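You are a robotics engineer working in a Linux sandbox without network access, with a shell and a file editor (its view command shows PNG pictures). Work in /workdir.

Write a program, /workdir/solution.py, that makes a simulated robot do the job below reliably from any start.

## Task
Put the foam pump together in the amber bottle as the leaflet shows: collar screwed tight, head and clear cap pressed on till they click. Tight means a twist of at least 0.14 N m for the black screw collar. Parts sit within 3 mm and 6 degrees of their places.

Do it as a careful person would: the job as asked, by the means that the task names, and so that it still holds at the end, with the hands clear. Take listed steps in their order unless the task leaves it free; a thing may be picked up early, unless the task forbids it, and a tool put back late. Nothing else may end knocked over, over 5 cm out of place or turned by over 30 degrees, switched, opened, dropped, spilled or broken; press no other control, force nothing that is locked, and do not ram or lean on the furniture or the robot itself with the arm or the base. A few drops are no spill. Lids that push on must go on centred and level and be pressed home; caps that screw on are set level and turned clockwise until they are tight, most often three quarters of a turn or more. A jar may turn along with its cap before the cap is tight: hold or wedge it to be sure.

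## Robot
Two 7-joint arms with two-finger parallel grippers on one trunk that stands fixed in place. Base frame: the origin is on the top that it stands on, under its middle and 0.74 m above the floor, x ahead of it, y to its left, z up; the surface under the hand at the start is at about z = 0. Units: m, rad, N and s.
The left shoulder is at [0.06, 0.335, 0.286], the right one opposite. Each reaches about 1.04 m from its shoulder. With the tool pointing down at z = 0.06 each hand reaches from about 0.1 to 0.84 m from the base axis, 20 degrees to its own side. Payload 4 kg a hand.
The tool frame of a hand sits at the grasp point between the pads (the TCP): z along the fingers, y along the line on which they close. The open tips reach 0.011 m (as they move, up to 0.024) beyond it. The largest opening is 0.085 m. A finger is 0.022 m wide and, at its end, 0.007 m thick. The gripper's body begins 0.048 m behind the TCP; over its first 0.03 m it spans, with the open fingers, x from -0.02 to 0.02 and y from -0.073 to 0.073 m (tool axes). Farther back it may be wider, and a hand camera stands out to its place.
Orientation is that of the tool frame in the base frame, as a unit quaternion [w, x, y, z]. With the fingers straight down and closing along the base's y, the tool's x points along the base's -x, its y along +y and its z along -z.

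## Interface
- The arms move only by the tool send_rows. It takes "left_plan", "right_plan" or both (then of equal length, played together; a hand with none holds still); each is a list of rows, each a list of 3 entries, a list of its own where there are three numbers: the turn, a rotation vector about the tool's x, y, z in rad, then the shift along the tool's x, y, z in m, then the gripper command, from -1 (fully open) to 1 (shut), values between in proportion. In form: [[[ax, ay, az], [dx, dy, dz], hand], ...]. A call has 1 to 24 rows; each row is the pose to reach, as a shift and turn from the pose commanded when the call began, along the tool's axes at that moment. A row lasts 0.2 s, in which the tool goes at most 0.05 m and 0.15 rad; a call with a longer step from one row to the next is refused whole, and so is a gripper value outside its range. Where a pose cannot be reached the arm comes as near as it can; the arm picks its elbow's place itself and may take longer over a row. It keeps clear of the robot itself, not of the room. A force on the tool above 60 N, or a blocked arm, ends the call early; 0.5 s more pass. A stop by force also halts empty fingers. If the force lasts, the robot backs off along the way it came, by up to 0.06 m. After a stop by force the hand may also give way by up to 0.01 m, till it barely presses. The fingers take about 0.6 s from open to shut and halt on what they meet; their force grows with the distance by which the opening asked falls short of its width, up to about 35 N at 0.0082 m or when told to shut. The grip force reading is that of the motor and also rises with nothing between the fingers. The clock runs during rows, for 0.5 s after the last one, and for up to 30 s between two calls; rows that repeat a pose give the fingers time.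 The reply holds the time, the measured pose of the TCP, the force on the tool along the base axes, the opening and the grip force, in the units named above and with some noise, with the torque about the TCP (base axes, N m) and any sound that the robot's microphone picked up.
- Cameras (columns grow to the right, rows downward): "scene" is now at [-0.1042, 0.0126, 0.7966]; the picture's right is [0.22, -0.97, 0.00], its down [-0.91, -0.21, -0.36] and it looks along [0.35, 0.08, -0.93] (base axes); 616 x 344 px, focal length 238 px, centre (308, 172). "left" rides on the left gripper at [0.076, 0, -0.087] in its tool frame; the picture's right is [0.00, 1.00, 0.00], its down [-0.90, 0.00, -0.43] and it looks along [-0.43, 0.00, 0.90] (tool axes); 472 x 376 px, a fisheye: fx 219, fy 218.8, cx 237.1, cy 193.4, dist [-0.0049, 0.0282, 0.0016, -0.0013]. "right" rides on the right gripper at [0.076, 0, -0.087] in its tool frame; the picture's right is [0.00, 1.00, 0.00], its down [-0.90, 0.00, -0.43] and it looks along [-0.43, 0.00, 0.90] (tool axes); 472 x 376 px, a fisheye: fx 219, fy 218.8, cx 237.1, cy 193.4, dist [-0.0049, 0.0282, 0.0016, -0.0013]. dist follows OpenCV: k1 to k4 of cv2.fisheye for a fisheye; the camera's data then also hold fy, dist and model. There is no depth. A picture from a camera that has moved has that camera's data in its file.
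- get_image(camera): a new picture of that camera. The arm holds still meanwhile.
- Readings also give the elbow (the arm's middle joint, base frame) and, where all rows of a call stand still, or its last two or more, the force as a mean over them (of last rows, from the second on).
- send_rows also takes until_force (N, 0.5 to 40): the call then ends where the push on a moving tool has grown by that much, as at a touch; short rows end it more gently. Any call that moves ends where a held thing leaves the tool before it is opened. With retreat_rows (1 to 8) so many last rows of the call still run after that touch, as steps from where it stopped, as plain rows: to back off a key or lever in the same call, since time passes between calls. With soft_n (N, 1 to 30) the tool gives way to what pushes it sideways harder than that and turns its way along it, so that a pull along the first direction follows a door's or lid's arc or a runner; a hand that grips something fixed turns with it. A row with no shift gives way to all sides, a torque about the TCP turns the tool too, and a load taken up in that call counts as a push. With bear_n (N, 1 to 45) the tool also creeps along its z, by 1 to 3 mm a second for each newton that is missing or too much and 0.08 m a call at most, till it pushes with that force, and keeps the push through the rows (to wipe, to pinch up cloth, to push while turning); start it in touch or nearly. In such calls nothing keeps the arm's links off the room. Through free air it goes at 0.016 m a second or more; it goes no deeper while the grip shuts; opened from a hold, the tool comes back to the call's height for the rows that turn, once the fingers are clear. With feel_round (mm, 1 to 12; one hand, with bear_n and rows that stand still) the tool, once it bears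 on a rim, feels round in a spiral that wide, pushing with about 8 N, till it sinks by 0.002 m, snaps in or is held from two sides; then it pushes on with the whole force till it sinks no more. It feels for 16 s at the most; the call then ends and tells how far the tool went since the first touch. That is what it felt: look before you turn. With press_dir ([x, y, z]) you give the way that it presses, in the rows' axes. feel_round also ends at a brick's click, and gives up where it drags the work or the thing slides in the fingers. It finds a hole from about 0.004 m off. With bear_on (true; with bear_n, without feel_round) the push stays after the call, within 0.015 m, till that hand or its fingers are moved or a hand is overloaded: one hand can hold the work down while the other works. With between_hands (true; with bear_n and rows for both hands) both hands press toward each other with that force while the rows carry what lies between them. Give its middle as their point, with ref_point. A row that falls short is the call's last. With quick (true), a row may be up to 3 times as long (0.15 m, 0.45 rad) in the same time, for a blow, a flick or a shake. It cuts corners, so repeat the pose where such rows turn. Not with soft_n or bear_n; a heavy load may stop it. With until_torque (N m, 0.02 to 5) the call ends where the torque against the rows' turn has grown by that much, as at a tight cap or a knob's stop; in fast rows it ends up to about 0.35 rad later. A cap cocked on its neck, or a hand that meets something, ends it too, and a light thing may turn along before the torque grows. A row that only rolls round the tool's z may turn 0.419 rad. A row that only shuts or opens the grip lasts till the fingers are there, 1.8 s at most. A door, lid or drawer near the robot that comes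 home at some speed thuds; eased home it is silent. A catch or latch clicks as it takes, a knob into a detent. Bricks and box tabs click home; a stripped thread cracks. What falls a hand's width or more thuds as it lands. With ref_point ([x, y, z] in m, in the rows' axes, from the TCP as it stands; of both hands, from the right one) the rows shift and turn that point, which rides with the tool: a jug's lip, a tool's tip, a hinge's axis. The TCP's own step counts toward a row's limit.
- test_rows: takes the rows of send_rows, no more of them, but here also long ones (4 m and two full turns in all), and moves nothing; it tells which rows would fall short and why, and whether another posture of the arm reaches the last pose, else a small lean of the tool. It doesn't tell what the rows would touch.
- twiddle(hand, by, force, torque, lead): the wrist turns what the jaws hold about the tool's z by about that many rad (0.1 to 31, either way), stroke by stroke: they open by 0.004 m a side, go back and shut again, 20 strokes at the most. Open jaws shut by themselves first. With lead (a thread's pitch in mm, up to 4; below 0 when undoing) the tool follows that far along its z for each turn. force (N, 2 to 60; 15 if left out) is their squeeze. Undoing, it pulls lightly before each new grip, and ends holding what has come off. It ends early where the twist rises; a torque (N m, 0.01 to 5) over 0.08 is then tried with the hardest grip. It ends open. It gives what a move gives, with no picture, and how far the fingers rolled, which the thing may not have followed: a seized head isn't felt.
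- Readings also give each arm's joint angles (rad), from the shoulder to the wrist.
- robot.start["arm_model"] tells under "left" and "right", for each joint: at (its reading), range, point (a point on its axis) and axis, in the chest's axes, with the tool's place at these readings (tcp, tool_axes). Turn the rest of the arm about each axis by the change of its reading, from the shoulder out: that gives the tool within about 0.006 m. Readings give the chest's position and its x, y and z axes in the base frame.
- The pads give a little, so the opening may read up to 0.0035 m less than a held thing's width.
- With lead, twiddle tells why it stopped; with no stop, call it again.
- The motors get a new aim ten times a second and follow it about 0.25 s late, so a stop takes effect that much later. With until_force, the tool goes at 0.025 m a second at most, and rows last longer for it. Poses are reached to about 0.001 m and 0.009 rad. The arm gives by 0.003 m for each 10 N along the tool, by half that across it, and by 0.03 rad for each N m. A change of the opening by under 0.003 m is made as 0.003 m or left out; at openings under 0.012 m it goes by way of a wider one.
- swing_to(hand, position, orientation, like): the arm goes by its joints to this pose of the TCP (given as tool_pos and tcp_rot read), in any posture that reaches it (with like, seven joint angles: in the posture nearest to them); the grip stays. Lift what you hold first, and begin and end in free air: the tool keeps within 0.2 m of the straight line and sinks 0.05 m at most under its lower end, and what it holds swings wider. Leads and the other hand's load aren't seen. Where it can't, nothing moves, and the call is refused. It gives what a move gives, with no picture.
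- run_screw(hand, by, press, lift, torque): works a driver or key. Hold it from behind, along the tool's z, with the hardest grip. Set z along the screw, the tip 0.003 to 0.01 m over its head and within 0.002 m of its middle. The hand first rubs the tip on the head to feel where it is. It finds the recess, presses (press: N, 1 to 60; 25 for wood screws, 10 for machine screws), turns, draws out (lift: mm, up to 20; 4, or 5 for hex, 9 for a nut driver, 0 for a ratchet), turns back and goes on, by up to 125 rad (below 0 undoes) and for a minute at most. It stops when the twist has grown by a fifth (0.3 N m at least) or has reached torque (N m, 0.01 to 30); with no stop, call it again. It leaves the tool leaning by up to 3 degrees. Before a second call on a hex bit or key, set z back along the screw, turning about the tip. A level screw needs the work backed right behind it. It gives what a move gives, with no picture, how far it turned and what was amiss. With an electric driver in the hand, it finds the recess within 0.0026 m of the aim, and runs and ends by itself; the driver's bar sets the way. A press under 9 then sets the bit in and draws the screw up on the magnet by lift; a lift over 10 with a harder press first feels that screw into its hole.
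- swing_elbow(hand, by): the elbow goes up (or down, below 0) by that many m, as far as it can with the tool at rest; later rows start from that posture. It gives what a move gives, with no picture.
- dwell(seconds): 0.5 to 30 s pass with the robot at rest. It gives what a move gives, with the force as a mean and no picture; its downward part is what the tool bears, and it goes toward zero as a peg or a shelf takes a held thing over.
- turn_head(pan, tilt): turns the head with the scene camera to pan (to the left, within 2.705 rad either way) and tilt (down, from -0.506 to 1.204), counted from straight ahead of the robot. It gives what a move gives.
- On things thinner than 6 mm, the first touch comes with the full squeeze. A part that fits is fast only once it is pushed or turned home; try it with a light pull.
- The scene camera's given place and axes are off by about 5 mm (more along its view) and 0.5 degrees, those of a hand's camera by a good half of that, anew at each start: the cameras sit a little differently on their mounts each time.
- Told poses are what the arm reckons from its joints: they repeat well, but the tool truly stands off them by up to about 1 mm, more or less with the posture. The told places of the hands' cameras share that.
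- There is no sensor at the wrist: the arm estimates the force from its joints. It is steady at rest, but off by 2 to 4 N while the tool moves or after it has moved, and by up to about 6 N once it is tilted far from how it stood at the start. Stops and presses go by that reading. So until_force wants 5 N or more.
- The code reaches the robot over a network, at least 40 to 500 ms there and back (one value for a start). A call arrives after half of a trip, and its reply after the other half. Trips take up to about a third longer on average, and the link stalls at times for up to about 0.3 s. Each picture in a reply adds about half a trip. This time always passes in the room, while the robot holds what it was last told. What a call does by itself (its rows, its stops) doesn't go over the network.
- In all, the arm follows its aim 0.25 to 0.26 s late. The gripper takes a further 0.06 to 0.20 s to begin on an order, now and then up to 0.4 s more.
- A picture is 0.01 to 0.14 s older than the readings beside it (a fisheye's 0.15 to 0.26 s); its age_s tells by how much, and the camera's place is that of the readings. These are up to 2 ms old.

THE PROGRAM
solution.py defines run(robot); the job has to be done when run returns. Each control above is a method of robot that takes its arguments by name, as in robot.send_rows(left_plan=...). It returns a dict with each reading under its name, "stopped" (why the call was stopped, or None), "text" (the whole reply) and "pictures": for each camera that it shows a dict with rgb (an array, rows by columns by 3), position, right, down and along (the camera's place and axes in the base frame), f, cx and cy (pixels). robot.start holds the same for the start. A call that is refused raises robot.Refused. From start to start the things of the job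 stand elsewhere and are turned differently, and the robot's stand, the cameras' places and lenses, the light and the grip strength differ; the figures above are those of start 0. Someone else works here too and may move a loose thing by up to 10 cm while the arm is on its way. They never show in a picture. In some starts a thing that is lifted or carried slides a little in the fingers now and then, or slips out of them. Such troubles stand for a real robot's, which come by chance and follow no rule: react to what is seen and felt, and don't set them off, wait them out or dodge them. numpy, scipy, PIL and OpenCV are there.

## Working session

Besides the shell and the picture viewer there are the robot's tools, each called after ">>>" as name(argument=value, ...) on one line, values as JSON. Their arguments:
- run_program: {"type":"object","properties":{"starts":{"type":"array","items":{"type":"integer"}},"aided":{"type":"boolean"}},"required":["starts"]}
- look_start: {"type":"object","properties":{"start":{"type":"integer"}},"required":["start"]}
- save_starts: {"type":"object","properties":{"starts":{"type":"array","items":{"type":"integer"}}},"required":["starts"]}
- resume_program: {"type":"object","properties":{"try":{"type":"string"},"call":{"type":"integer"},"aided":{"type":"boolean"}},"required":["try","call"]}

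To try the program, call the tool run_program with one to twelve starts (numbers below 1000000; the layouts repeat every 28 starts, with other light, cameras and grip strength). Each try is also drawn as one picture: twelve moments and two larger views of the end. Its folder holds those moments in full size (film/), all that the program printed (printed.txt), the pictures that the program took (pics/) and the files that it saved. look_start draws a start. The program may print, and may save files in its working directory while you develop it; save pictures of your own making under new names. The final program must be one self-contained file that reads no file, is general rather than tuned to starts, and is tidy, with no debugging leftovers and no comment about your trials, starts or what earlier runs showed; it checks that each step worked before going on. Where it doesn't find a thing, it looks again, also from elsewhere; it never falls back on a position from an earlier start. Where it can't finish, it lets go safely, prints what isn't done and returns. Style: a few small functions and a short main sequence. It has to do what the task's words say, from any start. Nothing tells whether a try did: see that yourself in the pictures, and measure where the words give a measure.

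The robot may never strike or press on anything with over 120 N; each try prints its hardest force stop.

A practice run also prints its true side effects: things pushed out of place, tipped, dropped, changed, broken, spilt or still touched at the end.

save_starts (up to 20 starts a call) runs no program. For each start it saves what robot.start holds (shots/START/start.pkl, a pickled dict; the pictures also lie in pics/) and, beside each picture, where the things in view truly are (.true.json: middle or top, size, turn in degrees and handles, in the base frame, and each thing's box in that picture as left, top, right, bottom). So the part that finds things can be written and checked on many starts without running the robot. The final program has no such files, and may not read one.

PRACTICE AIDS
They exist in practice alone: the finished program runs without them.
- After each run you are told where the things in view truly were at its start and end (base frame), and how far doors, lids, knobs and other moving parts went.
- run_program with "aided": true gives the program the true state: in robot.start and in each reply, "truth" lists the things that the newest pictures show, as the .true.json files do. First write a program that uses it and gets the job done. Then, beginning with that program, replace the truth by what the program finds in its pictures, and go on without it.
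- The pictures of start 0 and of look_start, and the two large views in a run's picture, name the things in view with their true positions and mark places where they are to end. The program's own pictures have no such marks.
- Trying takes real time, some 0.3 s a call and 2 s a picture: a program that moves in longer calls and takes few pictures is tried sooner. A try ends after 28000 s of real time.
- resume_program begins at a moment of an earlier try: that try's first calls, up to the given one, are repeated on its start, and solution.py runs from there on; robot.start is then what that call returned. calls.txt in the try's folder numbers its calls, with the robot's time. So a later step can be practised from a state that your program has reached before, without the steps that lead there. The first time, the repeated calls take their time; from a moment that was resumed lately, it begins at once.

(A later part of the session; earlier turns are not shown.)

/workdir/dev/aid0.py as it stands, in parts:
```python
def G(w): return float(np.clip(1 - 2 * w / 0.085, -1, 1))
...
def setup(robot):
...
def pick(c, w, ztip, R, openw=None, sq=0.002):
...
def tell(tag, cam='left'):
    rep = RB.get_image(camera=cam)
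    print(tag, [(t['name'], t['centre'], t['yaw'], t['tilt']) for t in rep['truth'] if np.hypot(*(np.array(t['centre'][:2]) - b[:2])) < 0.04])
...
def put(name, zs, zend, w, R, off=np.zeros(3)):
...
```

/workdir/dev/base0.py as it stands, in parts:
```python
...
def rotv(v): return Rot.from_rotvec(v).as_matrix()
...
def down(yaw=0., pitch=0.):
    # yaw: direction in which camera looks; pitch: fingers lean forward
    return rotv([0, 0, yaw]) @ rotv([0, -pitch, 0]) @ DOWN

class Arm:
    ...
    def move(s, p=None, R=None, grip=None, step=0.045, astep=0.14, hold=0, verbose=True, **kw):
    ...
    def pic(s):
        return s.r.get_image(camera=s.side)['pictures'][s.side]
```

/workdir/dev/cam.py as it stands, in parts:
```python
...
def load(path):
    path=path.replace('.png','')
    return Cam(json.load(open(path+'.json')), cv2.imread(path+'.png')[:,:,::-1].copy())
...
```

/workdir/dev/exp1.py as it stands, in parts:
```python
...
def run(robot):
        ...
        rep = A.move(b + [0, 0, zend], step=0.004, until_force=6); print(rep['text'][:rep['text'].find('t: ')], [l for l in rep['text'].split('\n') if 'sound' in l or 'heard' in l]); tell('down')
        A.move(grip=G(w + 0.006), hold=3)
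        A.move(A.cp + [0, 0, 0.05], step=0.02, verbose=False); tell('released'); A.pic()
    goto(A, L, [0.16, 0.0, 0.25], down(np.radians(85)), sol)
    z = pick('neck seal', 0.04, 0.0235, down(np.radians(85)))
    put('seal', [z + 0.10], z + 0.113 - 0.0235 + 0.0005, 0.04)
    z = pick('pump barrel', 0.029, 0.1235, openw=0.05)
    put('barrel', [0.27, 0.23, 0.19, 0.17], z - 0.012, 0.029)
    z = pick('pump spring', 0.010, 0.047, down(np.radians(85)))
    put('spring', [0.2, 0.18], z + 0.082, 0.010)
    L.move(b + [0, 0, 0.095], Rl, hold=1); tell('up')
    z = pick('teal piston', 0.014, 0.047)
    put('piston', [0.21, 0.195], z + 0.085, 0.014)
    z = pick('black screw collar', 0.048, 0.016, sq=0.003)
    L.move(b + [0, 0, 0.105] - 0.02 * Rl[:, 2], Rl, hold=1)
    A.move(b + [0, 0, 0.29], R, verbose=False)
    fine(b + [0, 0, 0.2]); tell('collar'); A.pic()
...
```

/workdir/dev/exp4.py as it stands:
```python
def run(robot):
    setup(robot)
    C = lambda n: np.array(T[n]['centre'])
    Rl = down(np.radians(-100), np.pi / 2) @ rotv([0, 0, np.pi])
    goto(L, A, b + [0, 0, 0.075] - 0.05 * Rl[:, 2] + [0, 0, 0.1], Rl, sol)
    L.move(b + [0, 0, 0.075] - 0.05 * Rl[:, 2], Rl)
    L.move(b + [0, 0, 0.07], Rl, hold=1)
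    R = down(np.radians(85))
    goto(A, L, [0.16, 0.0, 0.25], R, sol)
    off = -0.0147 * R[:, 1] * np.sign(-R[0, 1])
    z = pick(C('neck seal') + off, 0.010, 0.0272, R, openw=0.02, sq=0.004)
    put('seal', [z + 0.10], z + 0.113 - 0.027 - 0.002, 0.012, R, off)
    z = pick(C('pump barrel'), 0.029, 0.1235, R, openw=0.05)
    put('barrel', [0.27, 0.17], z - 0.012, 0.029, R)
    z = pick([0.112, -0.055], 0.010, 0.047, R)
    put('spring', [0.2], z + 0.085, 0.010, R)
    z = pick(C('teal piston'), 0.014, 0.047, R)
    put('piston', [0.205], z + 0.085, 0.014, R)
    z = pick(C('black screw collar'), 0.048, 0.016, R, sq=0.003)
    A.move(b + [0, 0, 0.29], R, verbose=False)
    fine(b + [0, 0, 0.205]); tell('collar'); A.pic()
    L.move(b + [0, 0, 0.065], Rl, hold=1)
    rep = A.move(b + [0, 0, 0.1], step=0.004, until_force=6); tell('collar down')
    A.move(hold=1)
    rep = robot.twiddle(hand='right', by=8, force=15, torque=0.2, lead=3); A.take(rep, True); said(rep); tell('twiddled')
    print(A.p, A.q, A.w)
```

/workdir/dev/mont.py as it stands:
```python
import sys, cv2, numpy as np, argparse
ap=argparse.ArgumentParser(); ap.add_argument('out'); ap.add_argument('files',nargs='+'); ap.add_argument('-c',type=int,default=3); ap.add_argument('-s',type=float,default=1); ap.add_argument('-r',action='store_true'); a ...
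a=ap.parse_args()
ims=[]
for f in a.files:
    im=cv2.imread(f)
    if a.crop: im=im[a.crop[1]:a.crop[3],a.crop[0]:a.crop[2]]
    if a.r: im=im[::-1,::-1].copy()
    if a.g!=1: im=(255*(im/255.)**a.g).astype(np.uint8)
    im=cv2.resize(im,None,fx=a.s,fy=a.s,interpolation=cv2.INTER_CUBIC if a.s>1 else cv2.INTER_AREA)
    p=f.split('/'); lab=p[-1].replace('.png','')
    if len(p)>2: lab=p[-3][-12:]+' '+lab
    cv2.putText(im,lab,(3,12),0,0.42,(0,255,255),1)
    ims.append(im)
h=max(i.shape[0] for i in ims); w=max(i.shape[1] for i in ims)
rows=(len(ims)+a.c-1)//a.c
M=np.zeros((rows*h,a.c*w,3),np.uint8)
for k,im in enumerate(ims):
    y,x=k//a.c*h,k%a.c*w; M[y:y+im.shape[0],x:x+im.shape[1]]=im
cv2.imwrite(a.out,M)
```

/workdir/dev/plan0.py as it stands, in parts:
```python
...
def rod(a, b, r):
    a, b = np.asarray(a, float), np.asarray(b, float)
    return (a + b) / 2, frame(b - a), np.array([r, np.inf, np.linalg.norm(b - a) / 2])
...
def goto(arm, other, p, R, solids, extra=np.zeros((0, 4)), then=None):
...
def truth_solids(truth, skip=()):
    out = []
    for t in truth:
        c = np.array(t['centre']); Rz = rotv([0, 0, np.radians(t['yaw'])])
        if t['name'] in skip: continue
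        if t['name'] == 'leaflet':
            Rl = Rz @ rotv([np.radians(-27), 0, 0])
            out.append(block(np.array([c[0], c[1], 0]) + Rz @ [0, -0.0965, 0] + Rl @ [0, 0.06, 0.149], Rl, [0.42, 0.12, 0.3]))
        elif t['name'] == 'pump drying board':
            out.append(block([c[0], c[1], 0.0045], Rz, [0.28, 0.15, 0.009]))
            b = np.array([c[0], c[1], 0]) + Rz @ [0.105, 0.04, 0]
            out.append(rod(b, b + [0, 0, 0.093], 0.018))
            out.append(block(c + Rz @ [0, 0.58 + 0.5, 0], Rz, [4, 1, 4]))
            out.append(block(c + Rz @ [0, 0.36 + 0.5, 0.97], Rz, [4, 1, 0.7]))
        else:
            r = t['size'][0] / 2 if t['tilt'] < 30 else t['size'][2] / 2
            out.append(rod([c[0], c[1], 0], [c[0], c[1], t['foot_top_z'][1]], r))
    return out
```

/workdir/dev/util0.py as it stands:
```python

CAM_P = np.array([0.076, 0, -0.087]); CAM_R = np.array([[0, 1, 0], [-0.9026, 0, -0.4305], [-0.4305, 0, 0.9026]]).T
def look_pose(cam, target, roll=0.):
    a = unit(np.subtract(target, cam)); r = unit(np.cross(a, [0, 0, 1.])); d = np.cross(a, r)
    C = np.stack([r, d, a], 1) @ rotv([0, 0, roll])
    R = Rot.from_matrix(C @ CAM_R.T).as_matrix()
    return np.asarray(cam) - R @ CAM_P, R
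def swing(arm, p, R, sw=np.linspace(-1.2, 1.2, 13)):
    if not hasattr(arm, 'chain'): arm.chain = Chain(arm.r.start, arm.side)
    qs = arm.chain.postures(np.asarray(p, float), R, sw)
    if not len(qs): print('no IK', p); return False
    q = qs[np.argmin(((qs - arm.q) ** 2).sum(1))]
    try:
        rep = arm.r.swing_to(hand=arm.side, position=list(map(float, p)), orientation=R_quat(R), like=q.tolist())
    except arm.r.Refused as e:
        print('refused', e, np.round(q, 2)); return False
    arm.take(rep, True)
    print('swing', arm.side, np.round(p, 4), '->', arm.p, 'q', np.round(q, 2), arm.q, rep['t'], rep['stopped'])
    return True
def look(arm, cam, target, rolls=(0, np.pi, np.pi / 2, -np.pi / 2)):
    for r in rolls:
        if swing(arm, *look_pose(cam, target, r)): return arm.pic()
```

```bash
cd /workdir; cat runs/023*/printed.txt | cut -c1-260 | head -26
```

```text
right move [0.1986 0.1662 0.1353] -> [0.1987 0.1662 0.1354] F [ 2.2 -1.3  4.5] T [0.13 0.35 0.19] w 0.0472 q [ 0.724  0.97  -1.161  1.487  0.909  1.29   2.642] t 128.0 None []
{'stopped': None, 'text': 'every row is in reach', 'every row is in reach': '', 'truth': [{'name': 'amber bottle', 'centre': [0.199, 0.165, 0.057], 'size': [0.056, 0.056, 0.113], 'yaw': -102.0, 'tilt': 0, 'foot_top_z': [0.0, 0.113]}, {'name': 'teal piston', 'c
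press rel 0.0 [0.199, 0.166, 0.126] [0.199, 0.166, 0.057] -102.0 Tz 0.21 F [ 2.1 -4.6 17.4] w 0.0472 p [0.1986 0.1664 0.1354] q [ 0.724  0.97  -1.161  1.485  0.909  1.29   2.642] 130.6 None []
stroke 0.1 rel 43.0 [0.198, 0.167, 0.125] [0.198, 0.167, 0.057] -105.0 Tz 0.1 F [-1.2 -2.4 14.8] w 0.0472 p [0.1983 0.1675 0.135 ] q [ 0.778  0.881 -0.986  1.491  0.77   1.185  1.932] 132.8 None []
stroke 0.2 rel 87.0 [0.199, 0.168, 0.125] [0.199, 0.168, 0.057] -107.0 Tz -0.02 F [-0.8 -3.7 14.4] w 0.0472 p [0.1988 0.168  0.1346] q [ 0.859  0.803 -0.794  1.491  0.616  1.108  1.244] 135.2 None []
stroke 0.3 rel 132.0 [0.199, 0.168, 0.125] [0.199, 0.168, 0.057] -108.0 Tz -0.01 F [ 0.3 -1.6 13.2] w 0.0472 p [0.199  0.1678 0.1341] q [ 0.942  0.747 -0.618  1.494  0.471  1.051  0.553] 137.4 None []
right move [0.1986 0.1662 0.1341] -> [0.1993 0.1665 0.134 ] F [-0.5  0.3  3.2] T [-0.02  0.04  0.07] w 0.0584 q [ 0.667  1.223 -1.55   1.492  1.222  1.571  2.463] t 142.4 None []
press rel 132.0 [0.199, 0.167, 0.125] [0.198, 0.167, 0.057] -108.0 Tz 0.08 F [-1.8 -2.2 15.2] w 0.0464 p [0.1986 0.1669 0.1341] q [ 0.67   1.22  -1.545  1.494  1.222  1.569  2.461] 145.7 None []
stroke 1.1 rel 175.0 [0.199, 0.168, 0.124] [0.199, 0.168, 0.057] -110.0 Tz 0.03 F [-0.9 -1.4 13.5] w 0.0464 p [0.1985 0.1677 0.1336] q [ 0.675  1.157 -1.454  1.492  1.154  1.492  1.698] 147.9 None []
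stroke 1.2 rel 220.0 [0.199, 0.168, 0.124] [0.199, 0.168, 0.057] -112.0 Tz 0.02 F [-0.7 -0.5 14.7] w 0.0464 p [0.1987 0.1682 0.1332] q [ 0.693  1.072 -1.321  1.487  1.049  1.395  0.951] 150.1 None []
stroke 1.3 rel 266.0 [0.199, 0.168, 0.124] [0.199, 0.168, 0.057] -112.0 Tz -0.01 F [ 1.8  0.8 16. ] w 0.0464 p [0.1991 0.1682 0.1328] q [ 0.716  0.997 -1.196  1.487  0.946  1.304  0.211] 152.4 None []
right move [0.1986 0.1662 0.1328] -> [0.1987 0.1661 0.1326] F [1.8 0.3 4.3] T [0.03 0.33 0.03] w 0.0584 q [ 0.67   1.246 -1.578  1.489  1.244  1.599  2.457] t 157.4 None []
press rel 266.0 [0.199, 0.167, 0.124] [0.199, 0.167, 0.057] -112.0 Tz 0.02 F [ 1.6 -3.1 17. ] w 0.0476 p [0.1989 0.1662 0.1328] q [ 0.668  1.244 -1.576  1.491  1.243  1.595  2.457] 160.9 None []
stroke 2.1 rel 311.0 [0.199, 0.167, 0.123] [0.199, 0.167, 0.057] -112.0 Tz 0.05 F [ 1.3 -5.4 15.8] w 0.0476 p [0.1987 0.1665 0.1321] q [ 0.668  1.173 -1.473  1.496  1.168  1.504  1.693] 163.1 None []
stroke 2.2 rel 356.0 [0.199, 0.167, 0.123] [0.199, 0.167, 0.057] -113.0 Tz 0.09 F [ 0.1  0.3 15. ] w 0.0476 p [0.1984 0.167  0.1317] q [ 0.681  1.103 -1.37   1.496  1.087  1.421  0.93 ] 165.3 None []
stroke 2.3 rel 42.0 [0.199, 0.167, 0.122] [0.199, 0.167, 0.057] -113.0 Tz -0.09 F [-2.3  0.2 14.4] w 0.0476 p [0.1985 0.1673 0.1318] q [ 0.703  1.025 -1.244  1.494  0.99   1.333  0.19 ] 167.6 None []
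right move [0.1986 0.1662 0.1318] -> [0.1988 0.1659 0.1313] F [ 0.9 -1.1  2.8] T [0.27 0.08 0.06] w 0.0584 q [ 0.674  1.265 -1.6    1.492  1.267  1.623  2.447] t 172.7 None []
press rel 42.0 [0.199, 0.166, 0.122] [0.199, 0.166, 0.057] -113.0 Tz 0.01 F [ 0.7 -4.5 15.6] w 0.0464 p [0.1992 0.1666 0.1317] q [ 0.674  1.262 -1.597  1.491  1.267  1.62   2.447] 175.6 None []
stroke 3.1 rel 88.0 [0.199, 0.166, 0.122] [0.199, 0.166, 0.057] -114.0 Tz -0.1 F [ 1.4 -5.3 15.3] w 0.0464 p [0.1997 0.1665 0.1314] q [ 0.674  1.201 -1.506  1.489  1.197  1.543  1.674] 177.8 None []
stroke 3.2 rel 133.0 [0.199, 0.166, 0.122] [0.199, 0.166, 0.057] -114.0 Tz 0.06 F [ 2.1 -3.6 16. ] w 0.0464 p [0.1995 0.1665 0.1309] q [ 0.681  1.133 -1.407  1.487  1.117  1.461  0.918] 180.1 None []
stroke 3.3 rel 178.0 [0.198, 0.167, 0.121] [0.198, 0.166, 0.057] -115.0 Tz 0.05 F [-0.3 -5.2 16.1] w 0.0464 p [0.1989 0.1661 0.1305] q [ 0.698  1.045 -1.271  1.489  1.007  1.358  0.18 ] 182.3 None []
right move [0.1986 0.1662 0.1305] -> [0.1986 0.1661 0.13  ] F [-0.7  0.3  2.7] T [-0.05 -0.11  0.1 ] w 0.0584 q [ 0.674  1.286 -1.627  1.494  1.29   1.644  2.435] t 187.8 None []
press rel 178.0 [0.198, 0.166, 0.121] [0.198, 0.166, 0.057] -115.0 Tz 0.08 F [-2.2 -2.7 15.3] w 0.0472 p [0.1984 0.1661 0.1302] q [ 0.675  1.283 -1.623  1.494  1.288  1.641  2.436] 190.7 None []
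stroke 4.1 rel 223.0 [0.198, 0.166, 0.121] [0.198, 0.166, 0.057] -115.0 Tz 0.12 F [-1.1 -3.3 16.1] w 0.0472 p [0.1982 0.1662 0.1298] q [ 0.672  1.225 -1.539  1.494  1.223  1.567  1.665] 193.0 None []
stroke 4.2 rel 269.0 [0.198, 0.166, 0.121] [0.198, 0.166, 0.057] -115.0 Tz 0.06 F [-2.3 -4.  15.9] w 0.0472 p [0.1982 0.1664 0.1295] q [ 0.677  1.157 -1.44   1.494  1.147  1.484  0.902] 195.2 None []
stroke 4.3 rel 313.0 [0.198, 0.167, 0.12] [0.198, 0.167, 0.057] -117.0 Tz 0.22 F [-2.3 -5.9 14.4] w 0.0472 p [0.198  0.1671 0.1294] q [ 0.689  1.082 -1.325  1.491  1.054  1.391  0.15 ] 197.5 None []
```

```bash
cd /workdir
cat > dev/truth.py <<'EOF'
import json, numpy as np
def truth(n):
    tr = {}
    for c in ('scene','left','right'):
        for t in json.load(open(f'/workdir/shots/{n}/pics/000_{c}.true.json'))['things']: tr.setdefault(t['name'], t)
    return tr
EOF
cat > /tmp/pl.py <<'EOF'
import sys; sys.path.insert(0,'/workdir/dev')
from truth import *; import cv2
S=700; ims=[]
col={'amber':(0,90,200),'neck':(0,0,255),'pump barrel':(120,120,120),'pump spring':(0,0,0),'teal':(160,160,0),'yellow':(0,200,230),'black':(0,0,0),'white':(255,0,255),'clear':(255,150,100),'leaflet':(0,150,0),'pump drying':(60,140,180)}
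for n in range(28):
    im=np.full((int(.72*S*.62),int(1.0*S*.62),3),255,np.uint8)
    P=lambda x,y:(int((0.40-y)*S*.62),int((0.66-x)*S*.62))
    for y in(-.33,.33): cv2.circle(im,P(.06,y),int(.047*S*.62),(150,150,150),-1)
    cv2.circle(im,P(0,0),int(.05*S*.62),(90,90,90),-1)
    for k,t in truth(n).items():
        c=[v for kk,v in col.items() if k.startswith(kk)][0]; x,y,z=t['centre']; a=np.radians(t['yaw'])
        if k in('leaflet','pump drying board'):
            u=np.array([np.cos(a),np.sin(a)])*t['size'][0]/2; v=np.array([-np.sin(a),np.cos(a)])*t['size'][1]/2
            cv2.polylines(im,[np.array([P(*(np.array([x,y])+i*u+j*v)) for i,j in((1,1),(1,-1),(-1,-1),(-1,1))])],True,c,1)
        else:
            cv2.circle(im,P(x,y),max(2,int(t['size'][0]/2*S*.62)),c,-1 if t['tilt']>30 else 1)
    cv2.putText(im,str(n),(3,14),0,.5,(0,0,0),1); cv2.rectangle(im,(0,0),(im.shape[1]-1,im.shape[0]-1),(0,0,0),1); ims.append(im)
order=[4,5,9,10,11,12,15,0,1,2,3,6,7,8,13,14,16,17,18,19]
cv2.imwrite('/tmp/m.png',np.vstack([np.hstack([ims[i] for i in order[r*4:r*4+4]]) for r in range(5)]))
EOF
python3 /tmp/pl.py
```

```text
(no output)
```

View /tmp/m.png

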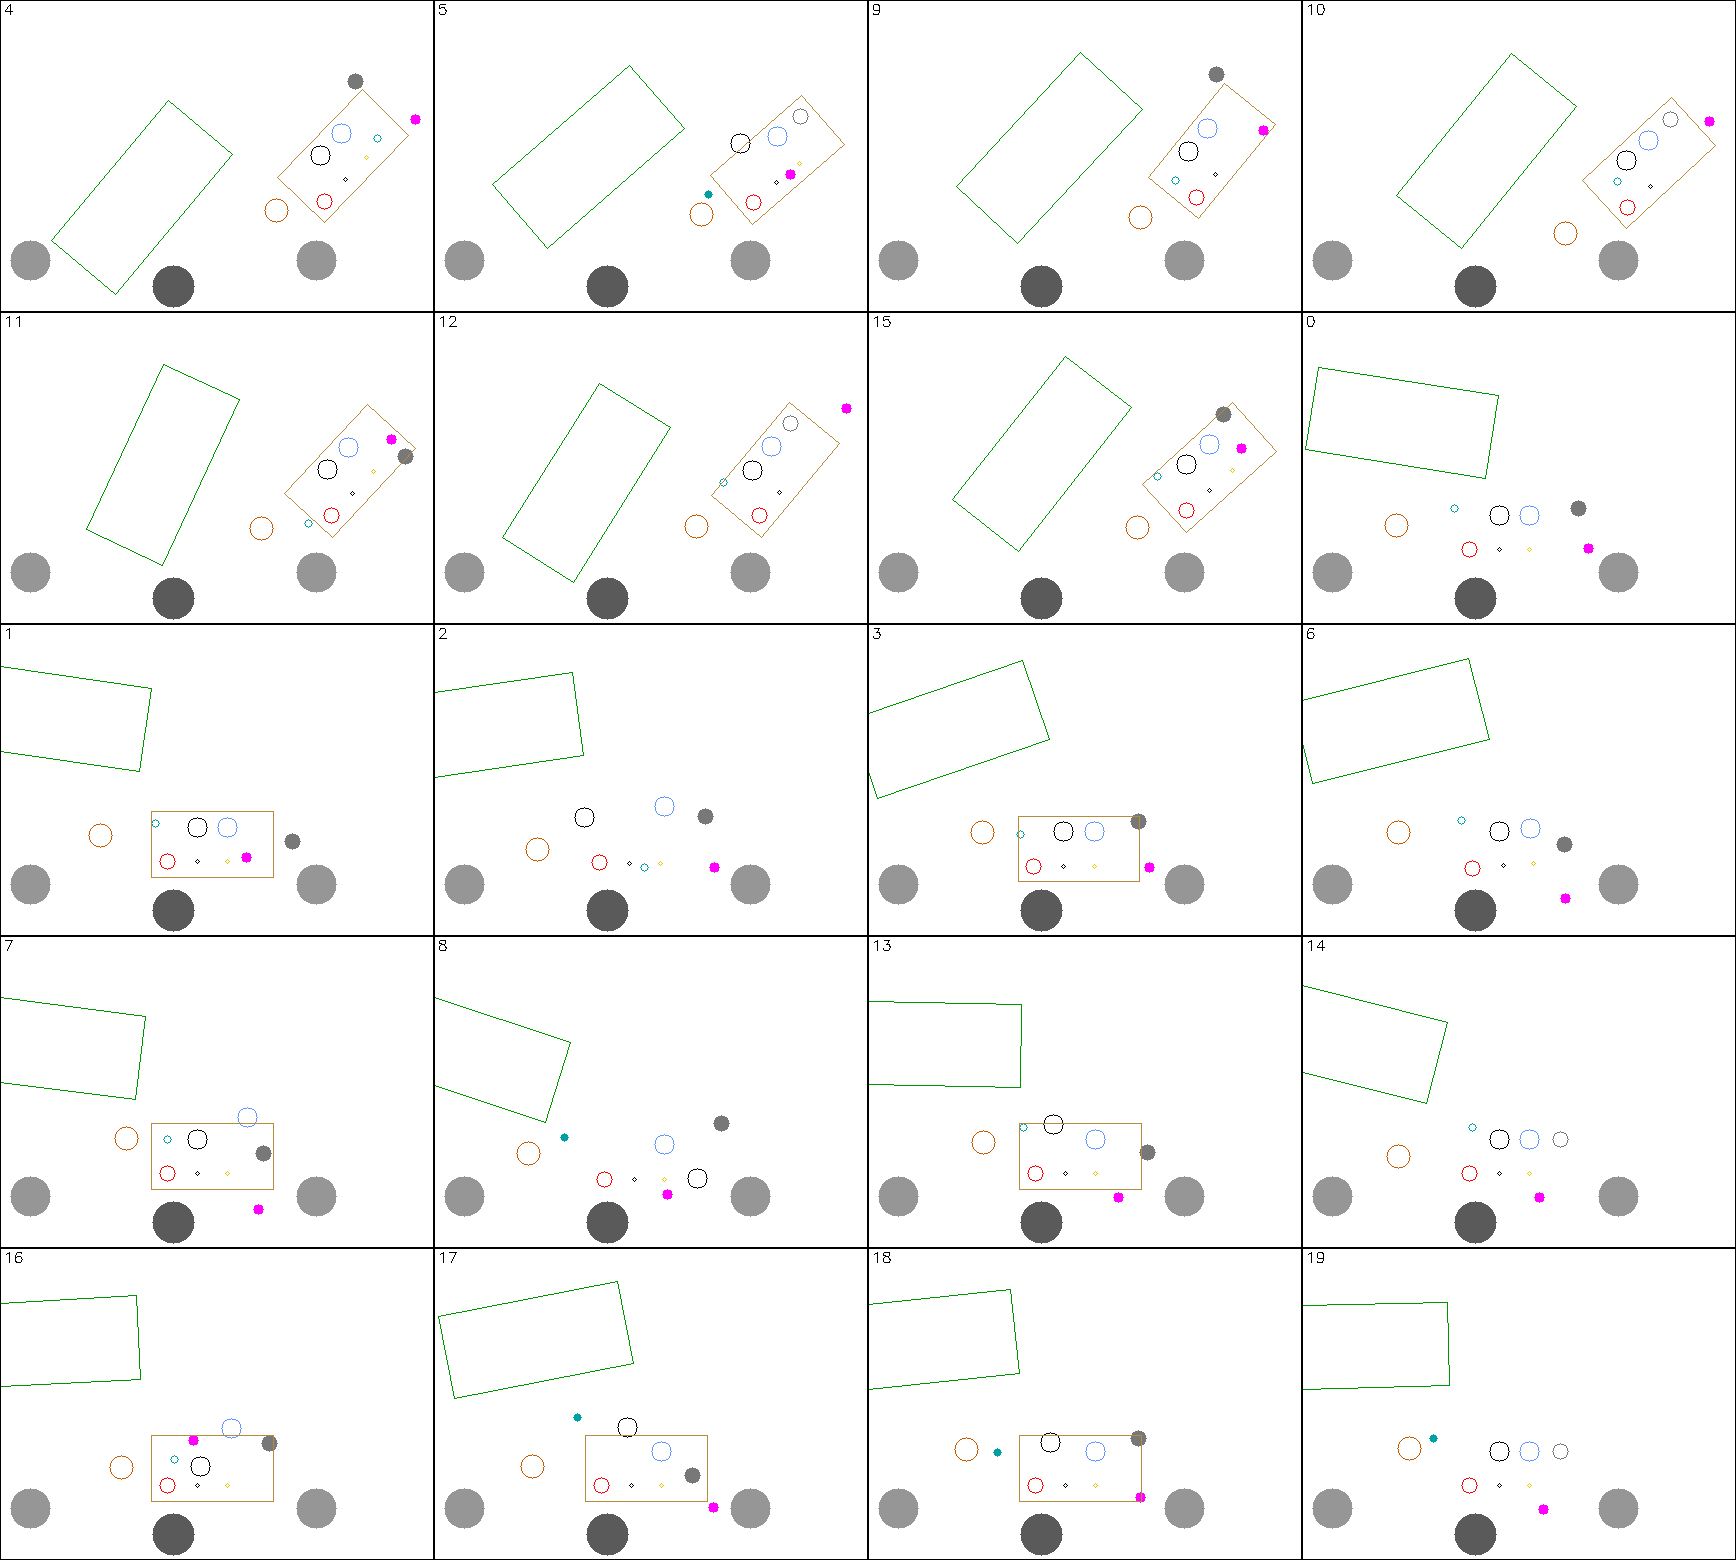

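```bash
cd /workdir; python3 dev/mont.py /tmp/m2.png shots/{4,5,9,10,11,12,15,24}/pics/000_scene.png -c 2 -s 1.3
```

```text
(no output)
```

View /tmp/m2.png

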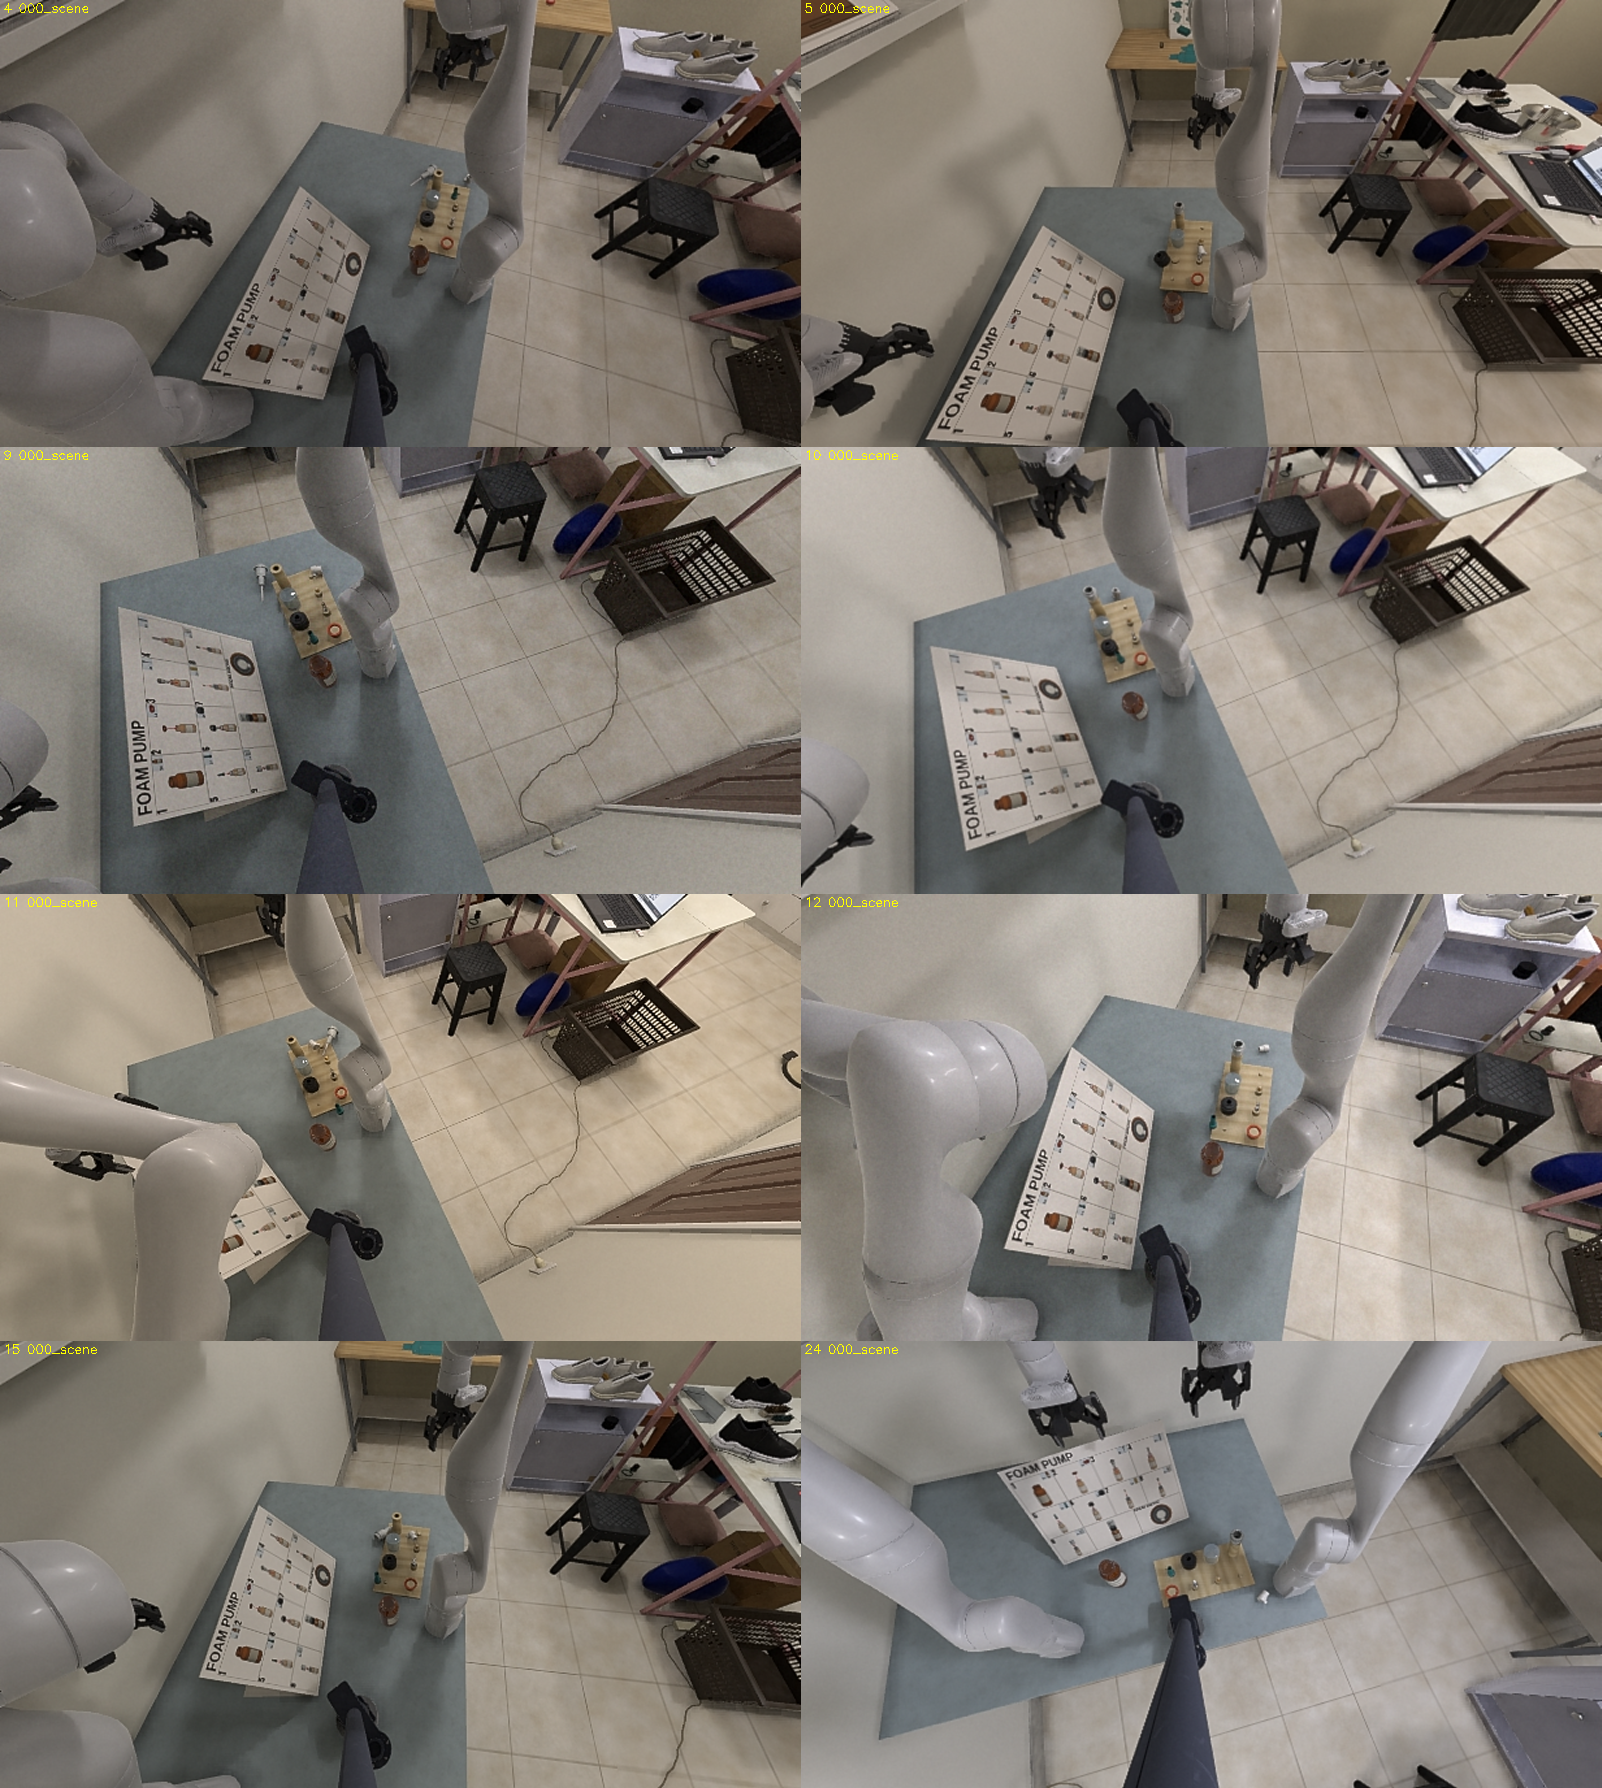

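```bash
cd /workdir; tail -1 runs/021*/calls.txt; cat > dev/exp5.py <<'EOF'

def run(robot):
    setup(robot)
    A.move(grip=G(0.06), hold=2); L.move(grip=-1, hold=2)
    A.move(A.cp + [0, 0, 0.1])
    R = down(np.radians(85))
    sol2 = sol + [rod(b, b + [0, 0, 0.17], 0.025)]
    goto(A, L, [0.19, 0.0, 0.28], R, sol2)
    Rl = down(np.radians(-100), np.pi / 2) @ rotv([0, 0, np.pi])
    L.move(b + [0, 0, 0.095], Rl, hold=1); tell('before')
    z = pick([0.112, -0.125], 0.009, 0.033, R)
    put('gauze', [z + 0.165, z + 0.143], z + 0.128, 0.009, R)
    A.move(b + [0, 0, 0.29])
    tell('end')
    # look at cap and head
    for yaw in (85, 175):
        for z in (0.2, 0.12):
            try:
                goto(A, L, [0.192, -0.125, z], down(np.radians(yaw)), sol2); A.pic()
            except RuntimeError as e: print(e)
    goto(A, L, [0.35, -0.2, 0.35], down(0), sol2)
    L.move(L.cp - 0.05 * Rl[:, 2]); L.move(L.cp + [0, 0, 0.15])
    h = np.array([0.032, -0.241, 0.011])
    for cam in ([0.032, -0.16, 0.10], [0.10, -0.2, 0.10], [0.032, -0.24, 0.14], [-0.03, -0.2, 0.10], [0.03, -0.17, 0.13]):
        for roll in (0, np.pi, np.pi / 2, -np.pi / 2):
            try:
                goto(L, A, *look_pose(np.array(cam) + 1e-4, h, roll), sol2); L.pic(); break
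            except RuntimeError as e: print(e)
EOF
cat dev/base0.py dev/kin0.py dev/util0.py dev/plan0.py dev/aid0.py dev/exp5.py > solution.py
```

```text
329 309.0 s get_image
```

>>> resume_program(try="021_start24", call=300, aided=true)

```text
start 24: the program ran to its end; ended at 376 s after 55 calls; force stops 0; side effects: none; picture: runs/024_start24/film.png
truly, at the start (base frame, m): amber bottle middle [0.199, 0.166, 0.057], turned -102.0 degrees; neck seal middle [0.112, 0.015, 0.026], turned -90.0 degrees; pump barrel middle [0.192, -0.195, 0.072], turned -90.0 degrees; pump spring middle [0.112, -0.055, 0.035], turned -90.0 degrees; teal piston middle [0.172, 0.005, 0.035], turned -25.0 degrees; yellow gauze insert middle [0.112, -0.125, 0.031], turned -90.0 degrees; black screw collar middle [0.192, -0.055, 0.028], turned -90.0 degrees; white pump head middle [0.032, -0.241, 0.011], turned -141.0 degrees; clear dust cap middle [0.192, -0.125, 0.036], turned -90.0 degrees; leaflet middle [0.414, 0.129, 0.133], turned -81.0 degrees; pump drying board middle [0.152, -0.09, 0.047], turned -90.0 degrees
truly, at the end (base frame, m): amber bottle middle [0.199, 0.167, 0.057], turned -119.0 degrees; teal piston middle [0.199, 0.168, 0.134], turned -44.0 degrees; yellow gauze insert middle [0.112, -0.125, 0.031], turned -90.0 degrees; black screw collar middle [0.199, 0.167, 0.119], turned -163.0 degrees; white pump head middle [0.032, -0.241, 0.011], turned -141.0 degrees; clear dust cap middle [0.192, -0.125, 0.036], turned -90.0 degrees; pump drying board middle [0.152, -0.09, 0.047], turned -90.0 degrees; leaflet middle [0.414, 0.129, 0.133], turned -81.0 degrees
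0.167, 0.119], -163.0, 0)]
right move [0.199  0.166  0.1855] -> [0.1986 0.1667 0.1986] F [0.  0.4 0.5] T [ 0.06  0.03 -0.01] w 0.0176 q [ 0.686  1.063 -1.492  1.388  1.056  1.595  2.566] t 323.8 None []
released [('amber bottle', [0.199, 0.167, 0.057], -119.0, 0), ('teal piston', [0.199, 0.168, 0.134], -44.0, 0), ('black screw collar', [0.199, 0.167, 0.119], -163.0, 0)]
right move [0.199 0.166 0.29 ] -> [0.1986 0.1667 0.3038] F [1.9 0.  2.7] T [ 0.03  0.23 -0.07] w 0.0176 q [ 0.733  0.935 -1.543  1.162  0.967  1.791  2.67 ] t 326.1 None []
end [('amber bottle', [0.199, 0.167, 0.057], -119.0, 0), ('teal piston', [0.199, 0.168, 0.134], -44.0, 0), ('black screw collar', [0.199, 0.167, 0.119], -163.0, 0)]
swing right [ 0.192 -0.125  0.2  ] -> [ 0.1919 -0.1249  0.1998] dq 0.02 [ 0.068  1.129 -2.114  2.229  0.894  1.674  2.162] 329.6 None
swing right [ 0.192 -0.125  0.12 ] -> [ 0.1918 -0.1248  0.1195] dq 0.04 [ 0.126  1.243 -1.916  2.381  1.1    1.562  2.063] 331.9 None
swing right [ 0.192 -0.125  0.2  ] -> [ 0.1916 -0.1249  0.2001] dq 0.08 [-0.058  0.937 -1.97   2.225  0.841  1.459 -2.346] 346.1 None
swing right [ 0.192 -0.125  0.12 ] -> [ 0.1917 -0.1251  0.1202] dq 0.05 [ 0.017  0.951 -1.689  2.375  1.042  1.211 -2.423] 348.5 None
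swing right [ 0.35 -0.2   0.35] -> [ 0.3499 -0.1999  0.3497] dq 0.01 [-0.667  0.649 -1.881  1.679  0.616  1.67   1.92 ] 362.6 None
left move [0.2077 0.2152 0.095 ] -> [0.207  0.2167 0.0949] F [-0.9 -1.1  0.6] T [ 0.18 -0.26  0.03] w 0.0848 q [-1.326  1.541 -0.599  2.232 -0.129  0.881  2.623] t 364.4 None []
left move [0.2077 0.2152 0.245 ] -> [0.2063 0.2155 0.2442] F [-1.7 -1.   0.4] T [ 0.15 -0.12  0.27] w 0.0848 q [-1.417  1.176 -0.89   2.414 -0.367  1.005  2.491] t 365.9 None []
no route -0.05662389214466578
no route -0.011112388445426589
no route -0.023792854886802824
no route -0.023792854886387268
no route -0.037959686900047925
no route -0.039244829783198064
no route -0.03735364612970467
no route -0.024245843157390198
swing left [ 0.3071 -0.0997  0.3782] -> [ 0.3066 -0.0996  0.378 ] dq 0.03 [-0.593  0.394 -1.496  2.164 -1.459  0.307  1.768] 370.1 None
swing left [ 0.0348 -0.2098  0.0286] -> [ 0.0346 -0.2096  0.0287] dq 0.04 [ 1.107  0.909 -0.747  1.988 -1.347 -0.499  1.62 ] 375.1 None
no route -0.023775405716058164
no route -0.014406931847620368
no route -0.06929101966584236
no route -0.025738756777481605
no route -0.025960414187174492
no route -0.02803172304381667
no route -0.0008348656254305001
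no route -0.0008348656692182513
```

```bash
cd /workdir; grep -v "^swing" runs/024*/printed.txt | cut -c1-460 | head -50; ls runs/024*/pics/*.png
```

```text
right move [0.1988 0.1665 0.1314] -> [0.199  0.1666 0.1313] F [ 1.7 -0.9  2.9] T [0.25 0.35 0.02] w 0.06 q [ 0.716  0.986 -1.176  1.496  0.93   1.286 -0.468] t 287.8 None []
left move [0.1988 0.1656 0.0656] -> [0.1992 0.166  0.0652] F [ 0.  -1.2  0.8] T [ 0.31 -0.41 -0.07] w 0.0848 q [-1.229  1.691 -0.586  2.255 -0.117  0.698  2.651] t 289.3 None []
right move [0.1988 0.1665 0.2314] -> [0.1979 0.1665 0.2319] F [ 1.4 -1.4  3. ] T [0.31 0.11 0.03] w 0.06 q [ 0.714  0.869 -1.26   1.34   0.819  1.487 -0.379] t 290.6 None []
left move [0.199 0.166 0.095] -> [0.1989 0.1664 0.0947] F [-0.3 -0.4  0.4] T [ 0.08 -0.14 -0.07] w 0.0848 q [-1.265  1.641 -0.625  2.33  -0.145  0.667  2.63 ] t 301.7 None []
before [('amber bottle', [0.199, 0.167, 0.057], -119.0, 0), ('teal piston', [0.199, 0.168, 0.134], -44.0, 0), ('black screw collar', [0.199, 0.167, 0.119], -163.0, 0)]
right move [ 0.1121 -0.1249  0.0875] -> [ 0.112  -0.125   0.0875] F [-0.3 -2.7  3.1] T [0.45 0.04 0.04] w 0.0252 q [ 0.387  0.672 -1.342  2.52   1.061  0.768  2.047] t 308.2 None []
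right move [ 0.112  -0.125   0.0575] -> [ 0.1119 -0.1235  0.0724] F [ 0.8 -1.5  1.7] T [0.26 0.11 0.08] w 0.0252 q [ 0.415  0.946 -1.503  2.527  1.215  1.037  1.806] t 309.5 None []
right move [ 0.112  -0.125   0.0575] -> [ 0.1119 -0.1236  0.0724] F [ 0.8 -1.6  1.8] T [0.28 0.12 0.08] w 0.0064 q [ 0.415  0.946 -1.501  2.527  1.215  1.035  1.806] t 311.2 None []
right move [0.1988 0.1635 0.2225] -> [0.1999 0.1656 0.2358] F [ 1.6 -0.4  1.6] T [0.03 0.32 0.01] w 0.0064 q [ 0.691  1.021 -1.527  1.323  1.026  1.665  2.595] t 318.3 None []
gauze held [('amber bottle', [0.199, 0.167, 0.057], -119.0, 0), ('teal piston', [0.199, 0.168, 0.134], -44.0, 0), ('black screw collar', [0.199, 0.167, 0.119], -163.0, 0)]
right move [0.1986 0.1668 0.2005] -> [0.1987 0.1667 0.2139] F [ 2.4 -0.7  3.4] T [0.16 0.3  0.07] w 0.0064 q [ 0.689  1.045 -1.508  1.361  1.042  1.623  2.578] t 320.3 None []
gauze held [('amber bottle', [0.199, 0.167, 0.057], -119.0, 0), ('teal piston', [0.199, 0.168, 0.134], -44.0, 0), ('black screw collar', [0.199, 0.167, 0.119], -163.0, 0)]
right move [0.199  0.166  0.1855] -> [0.1987 0.1668 0.1985] F [-0.1  0.5  0.6] T [ 0.04  0.02 -0.02] w 0.0064 q [ 0.686  1.063 -1.492  1.388  1.056  1.595  2.566] t 321.8 None []
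   TEXT: t: 321.8 | right joints allow a turn about the tool's z of: [6.283, -0.524] {'stopped': None, 't': 321.8, "right joints allow a turn about the tool's z of": [6.283, -0.524]}
down [('amber bottle', [0.199, 0.167, 0.057], -119.0, 0), ('teal piston', [0.199, 0.168, 0.134], -44.0, 0), ('black screw collar', [0.199, 0.167, 0.119], -163.0, 0)]
right move [0.199  0.166  0.1855] -> [0.1986 0.1667 0.1986] F [0.  0.4 0.5] T [ 0.06  0.03 -0.01] w 0.0176 q [ 0.686  1.063 -1.492  1.388  1.056  1.595  2.566] t 323.8 None []
released [('amber bottle', [0.199, 0.167, 0.057], -119.0, 0), ('teal piston', [0.199, 0.168, 0.134], -44.0, 0), ('black screw collar', [0.199, 0.167, 0.119], -163.0, 0)]
right move [0.199 0.166 0.29 ] -> [0.1986 0.1667 0.3038] F [1.9 0.  2.7] T [ 0.03  0.23 -0.07] w 0.0176 q [ 0.733  0.935 -1.543  1.162  0.967  1.791  2.67 ] t 326.1 None []
end [('amber bottle', [0.199, 0.167, 0.057], -119.0, 0), ('teal piston', [0.199, 0.168, 0.134], -44.0, 0), ('black screw collar', [0.199, 0.167, 0.119], -163.0, 0)]
left move [0.2077 0.2152 0.095 ] -> [0.207  0.2167 0.0949] F [-0.9 -1.1  0.6] T [ 0.18 -0.26  0.03] w 0.0848 q [-1.326  1.541 -0.599  2.232 -0.129  0.881  2.623] t 364.4 None []
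left move [0.2077 0.2152 0.245 ] -> [0.2063 0.2155 0.2442] F [-1.7 -1.   0.4] T [ 0.15 -0.12  0.27] w 0.0848 q [-1.417  1.176 -0.89   2.414 -0.367  1.005  2.491] t 365.9 None []
no route -0.05662389214466578
no route -0.011112388445426589
no route -0.023792854886802824
no route -0.023792854886387268
no route -0.037959686900047925
no route -0.039244829783198064
no route -0.03735364612970467
no route -0.024245843157390198
no route -0.023775405716058164
no route -0.014406931847620368
no route -0.06929101966584236
no route -0.025738756777481605
no route -0.025960414187174492
no route -0.02803172304381667
no route -0.0008348656254305001
no route -0.0008348656692182513
runs/024_start24/pics/343_scene.png
runs/024_start24/pics/351_left.png
runs/024_start24/pics/359_right.png
runs/024_start24/pics/362_right.png
runs/024_start24/pics/367_left.png
runs/024_start24/pics/370_left.png
runs/024_start24/pics/371_right.png
runs/024_start24/pics/373_left.png
runs/024_start24/pics/376_left.png
runs/024_start24/pics/377_right.png
runs/024_start24/pics/379_left.png
runs/024_start24/pics/382_right.png
runs/024_start24/pics/385_right.png
runs/024_start24/pics/389_right.png
runs/024_start24/pics/392_right.png
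runs/024_start24/pics/401_left.png
```

```bash
cd /workdir; python3 dev/mont.py /tmp/m.png runs/024*/pics/{382,385,389,392}_right.png runs/024*/pics/{401,351}_left.png -c 3 -s 1.3; python3 -c "
import pickle; s=pickle.load(open('shots/24/start.pkl','rb')); print(s['arm_model']['right']['range'])"
```

```text
[[-3.05433, 3.05433], [-2.19911, 2.19911], [-3.05433, 3.05433], [0.03491, 2.53073], [-3.05433, 3.05433], [-2.04204, 2.04204], [-3.05433, 3.05433]]
```

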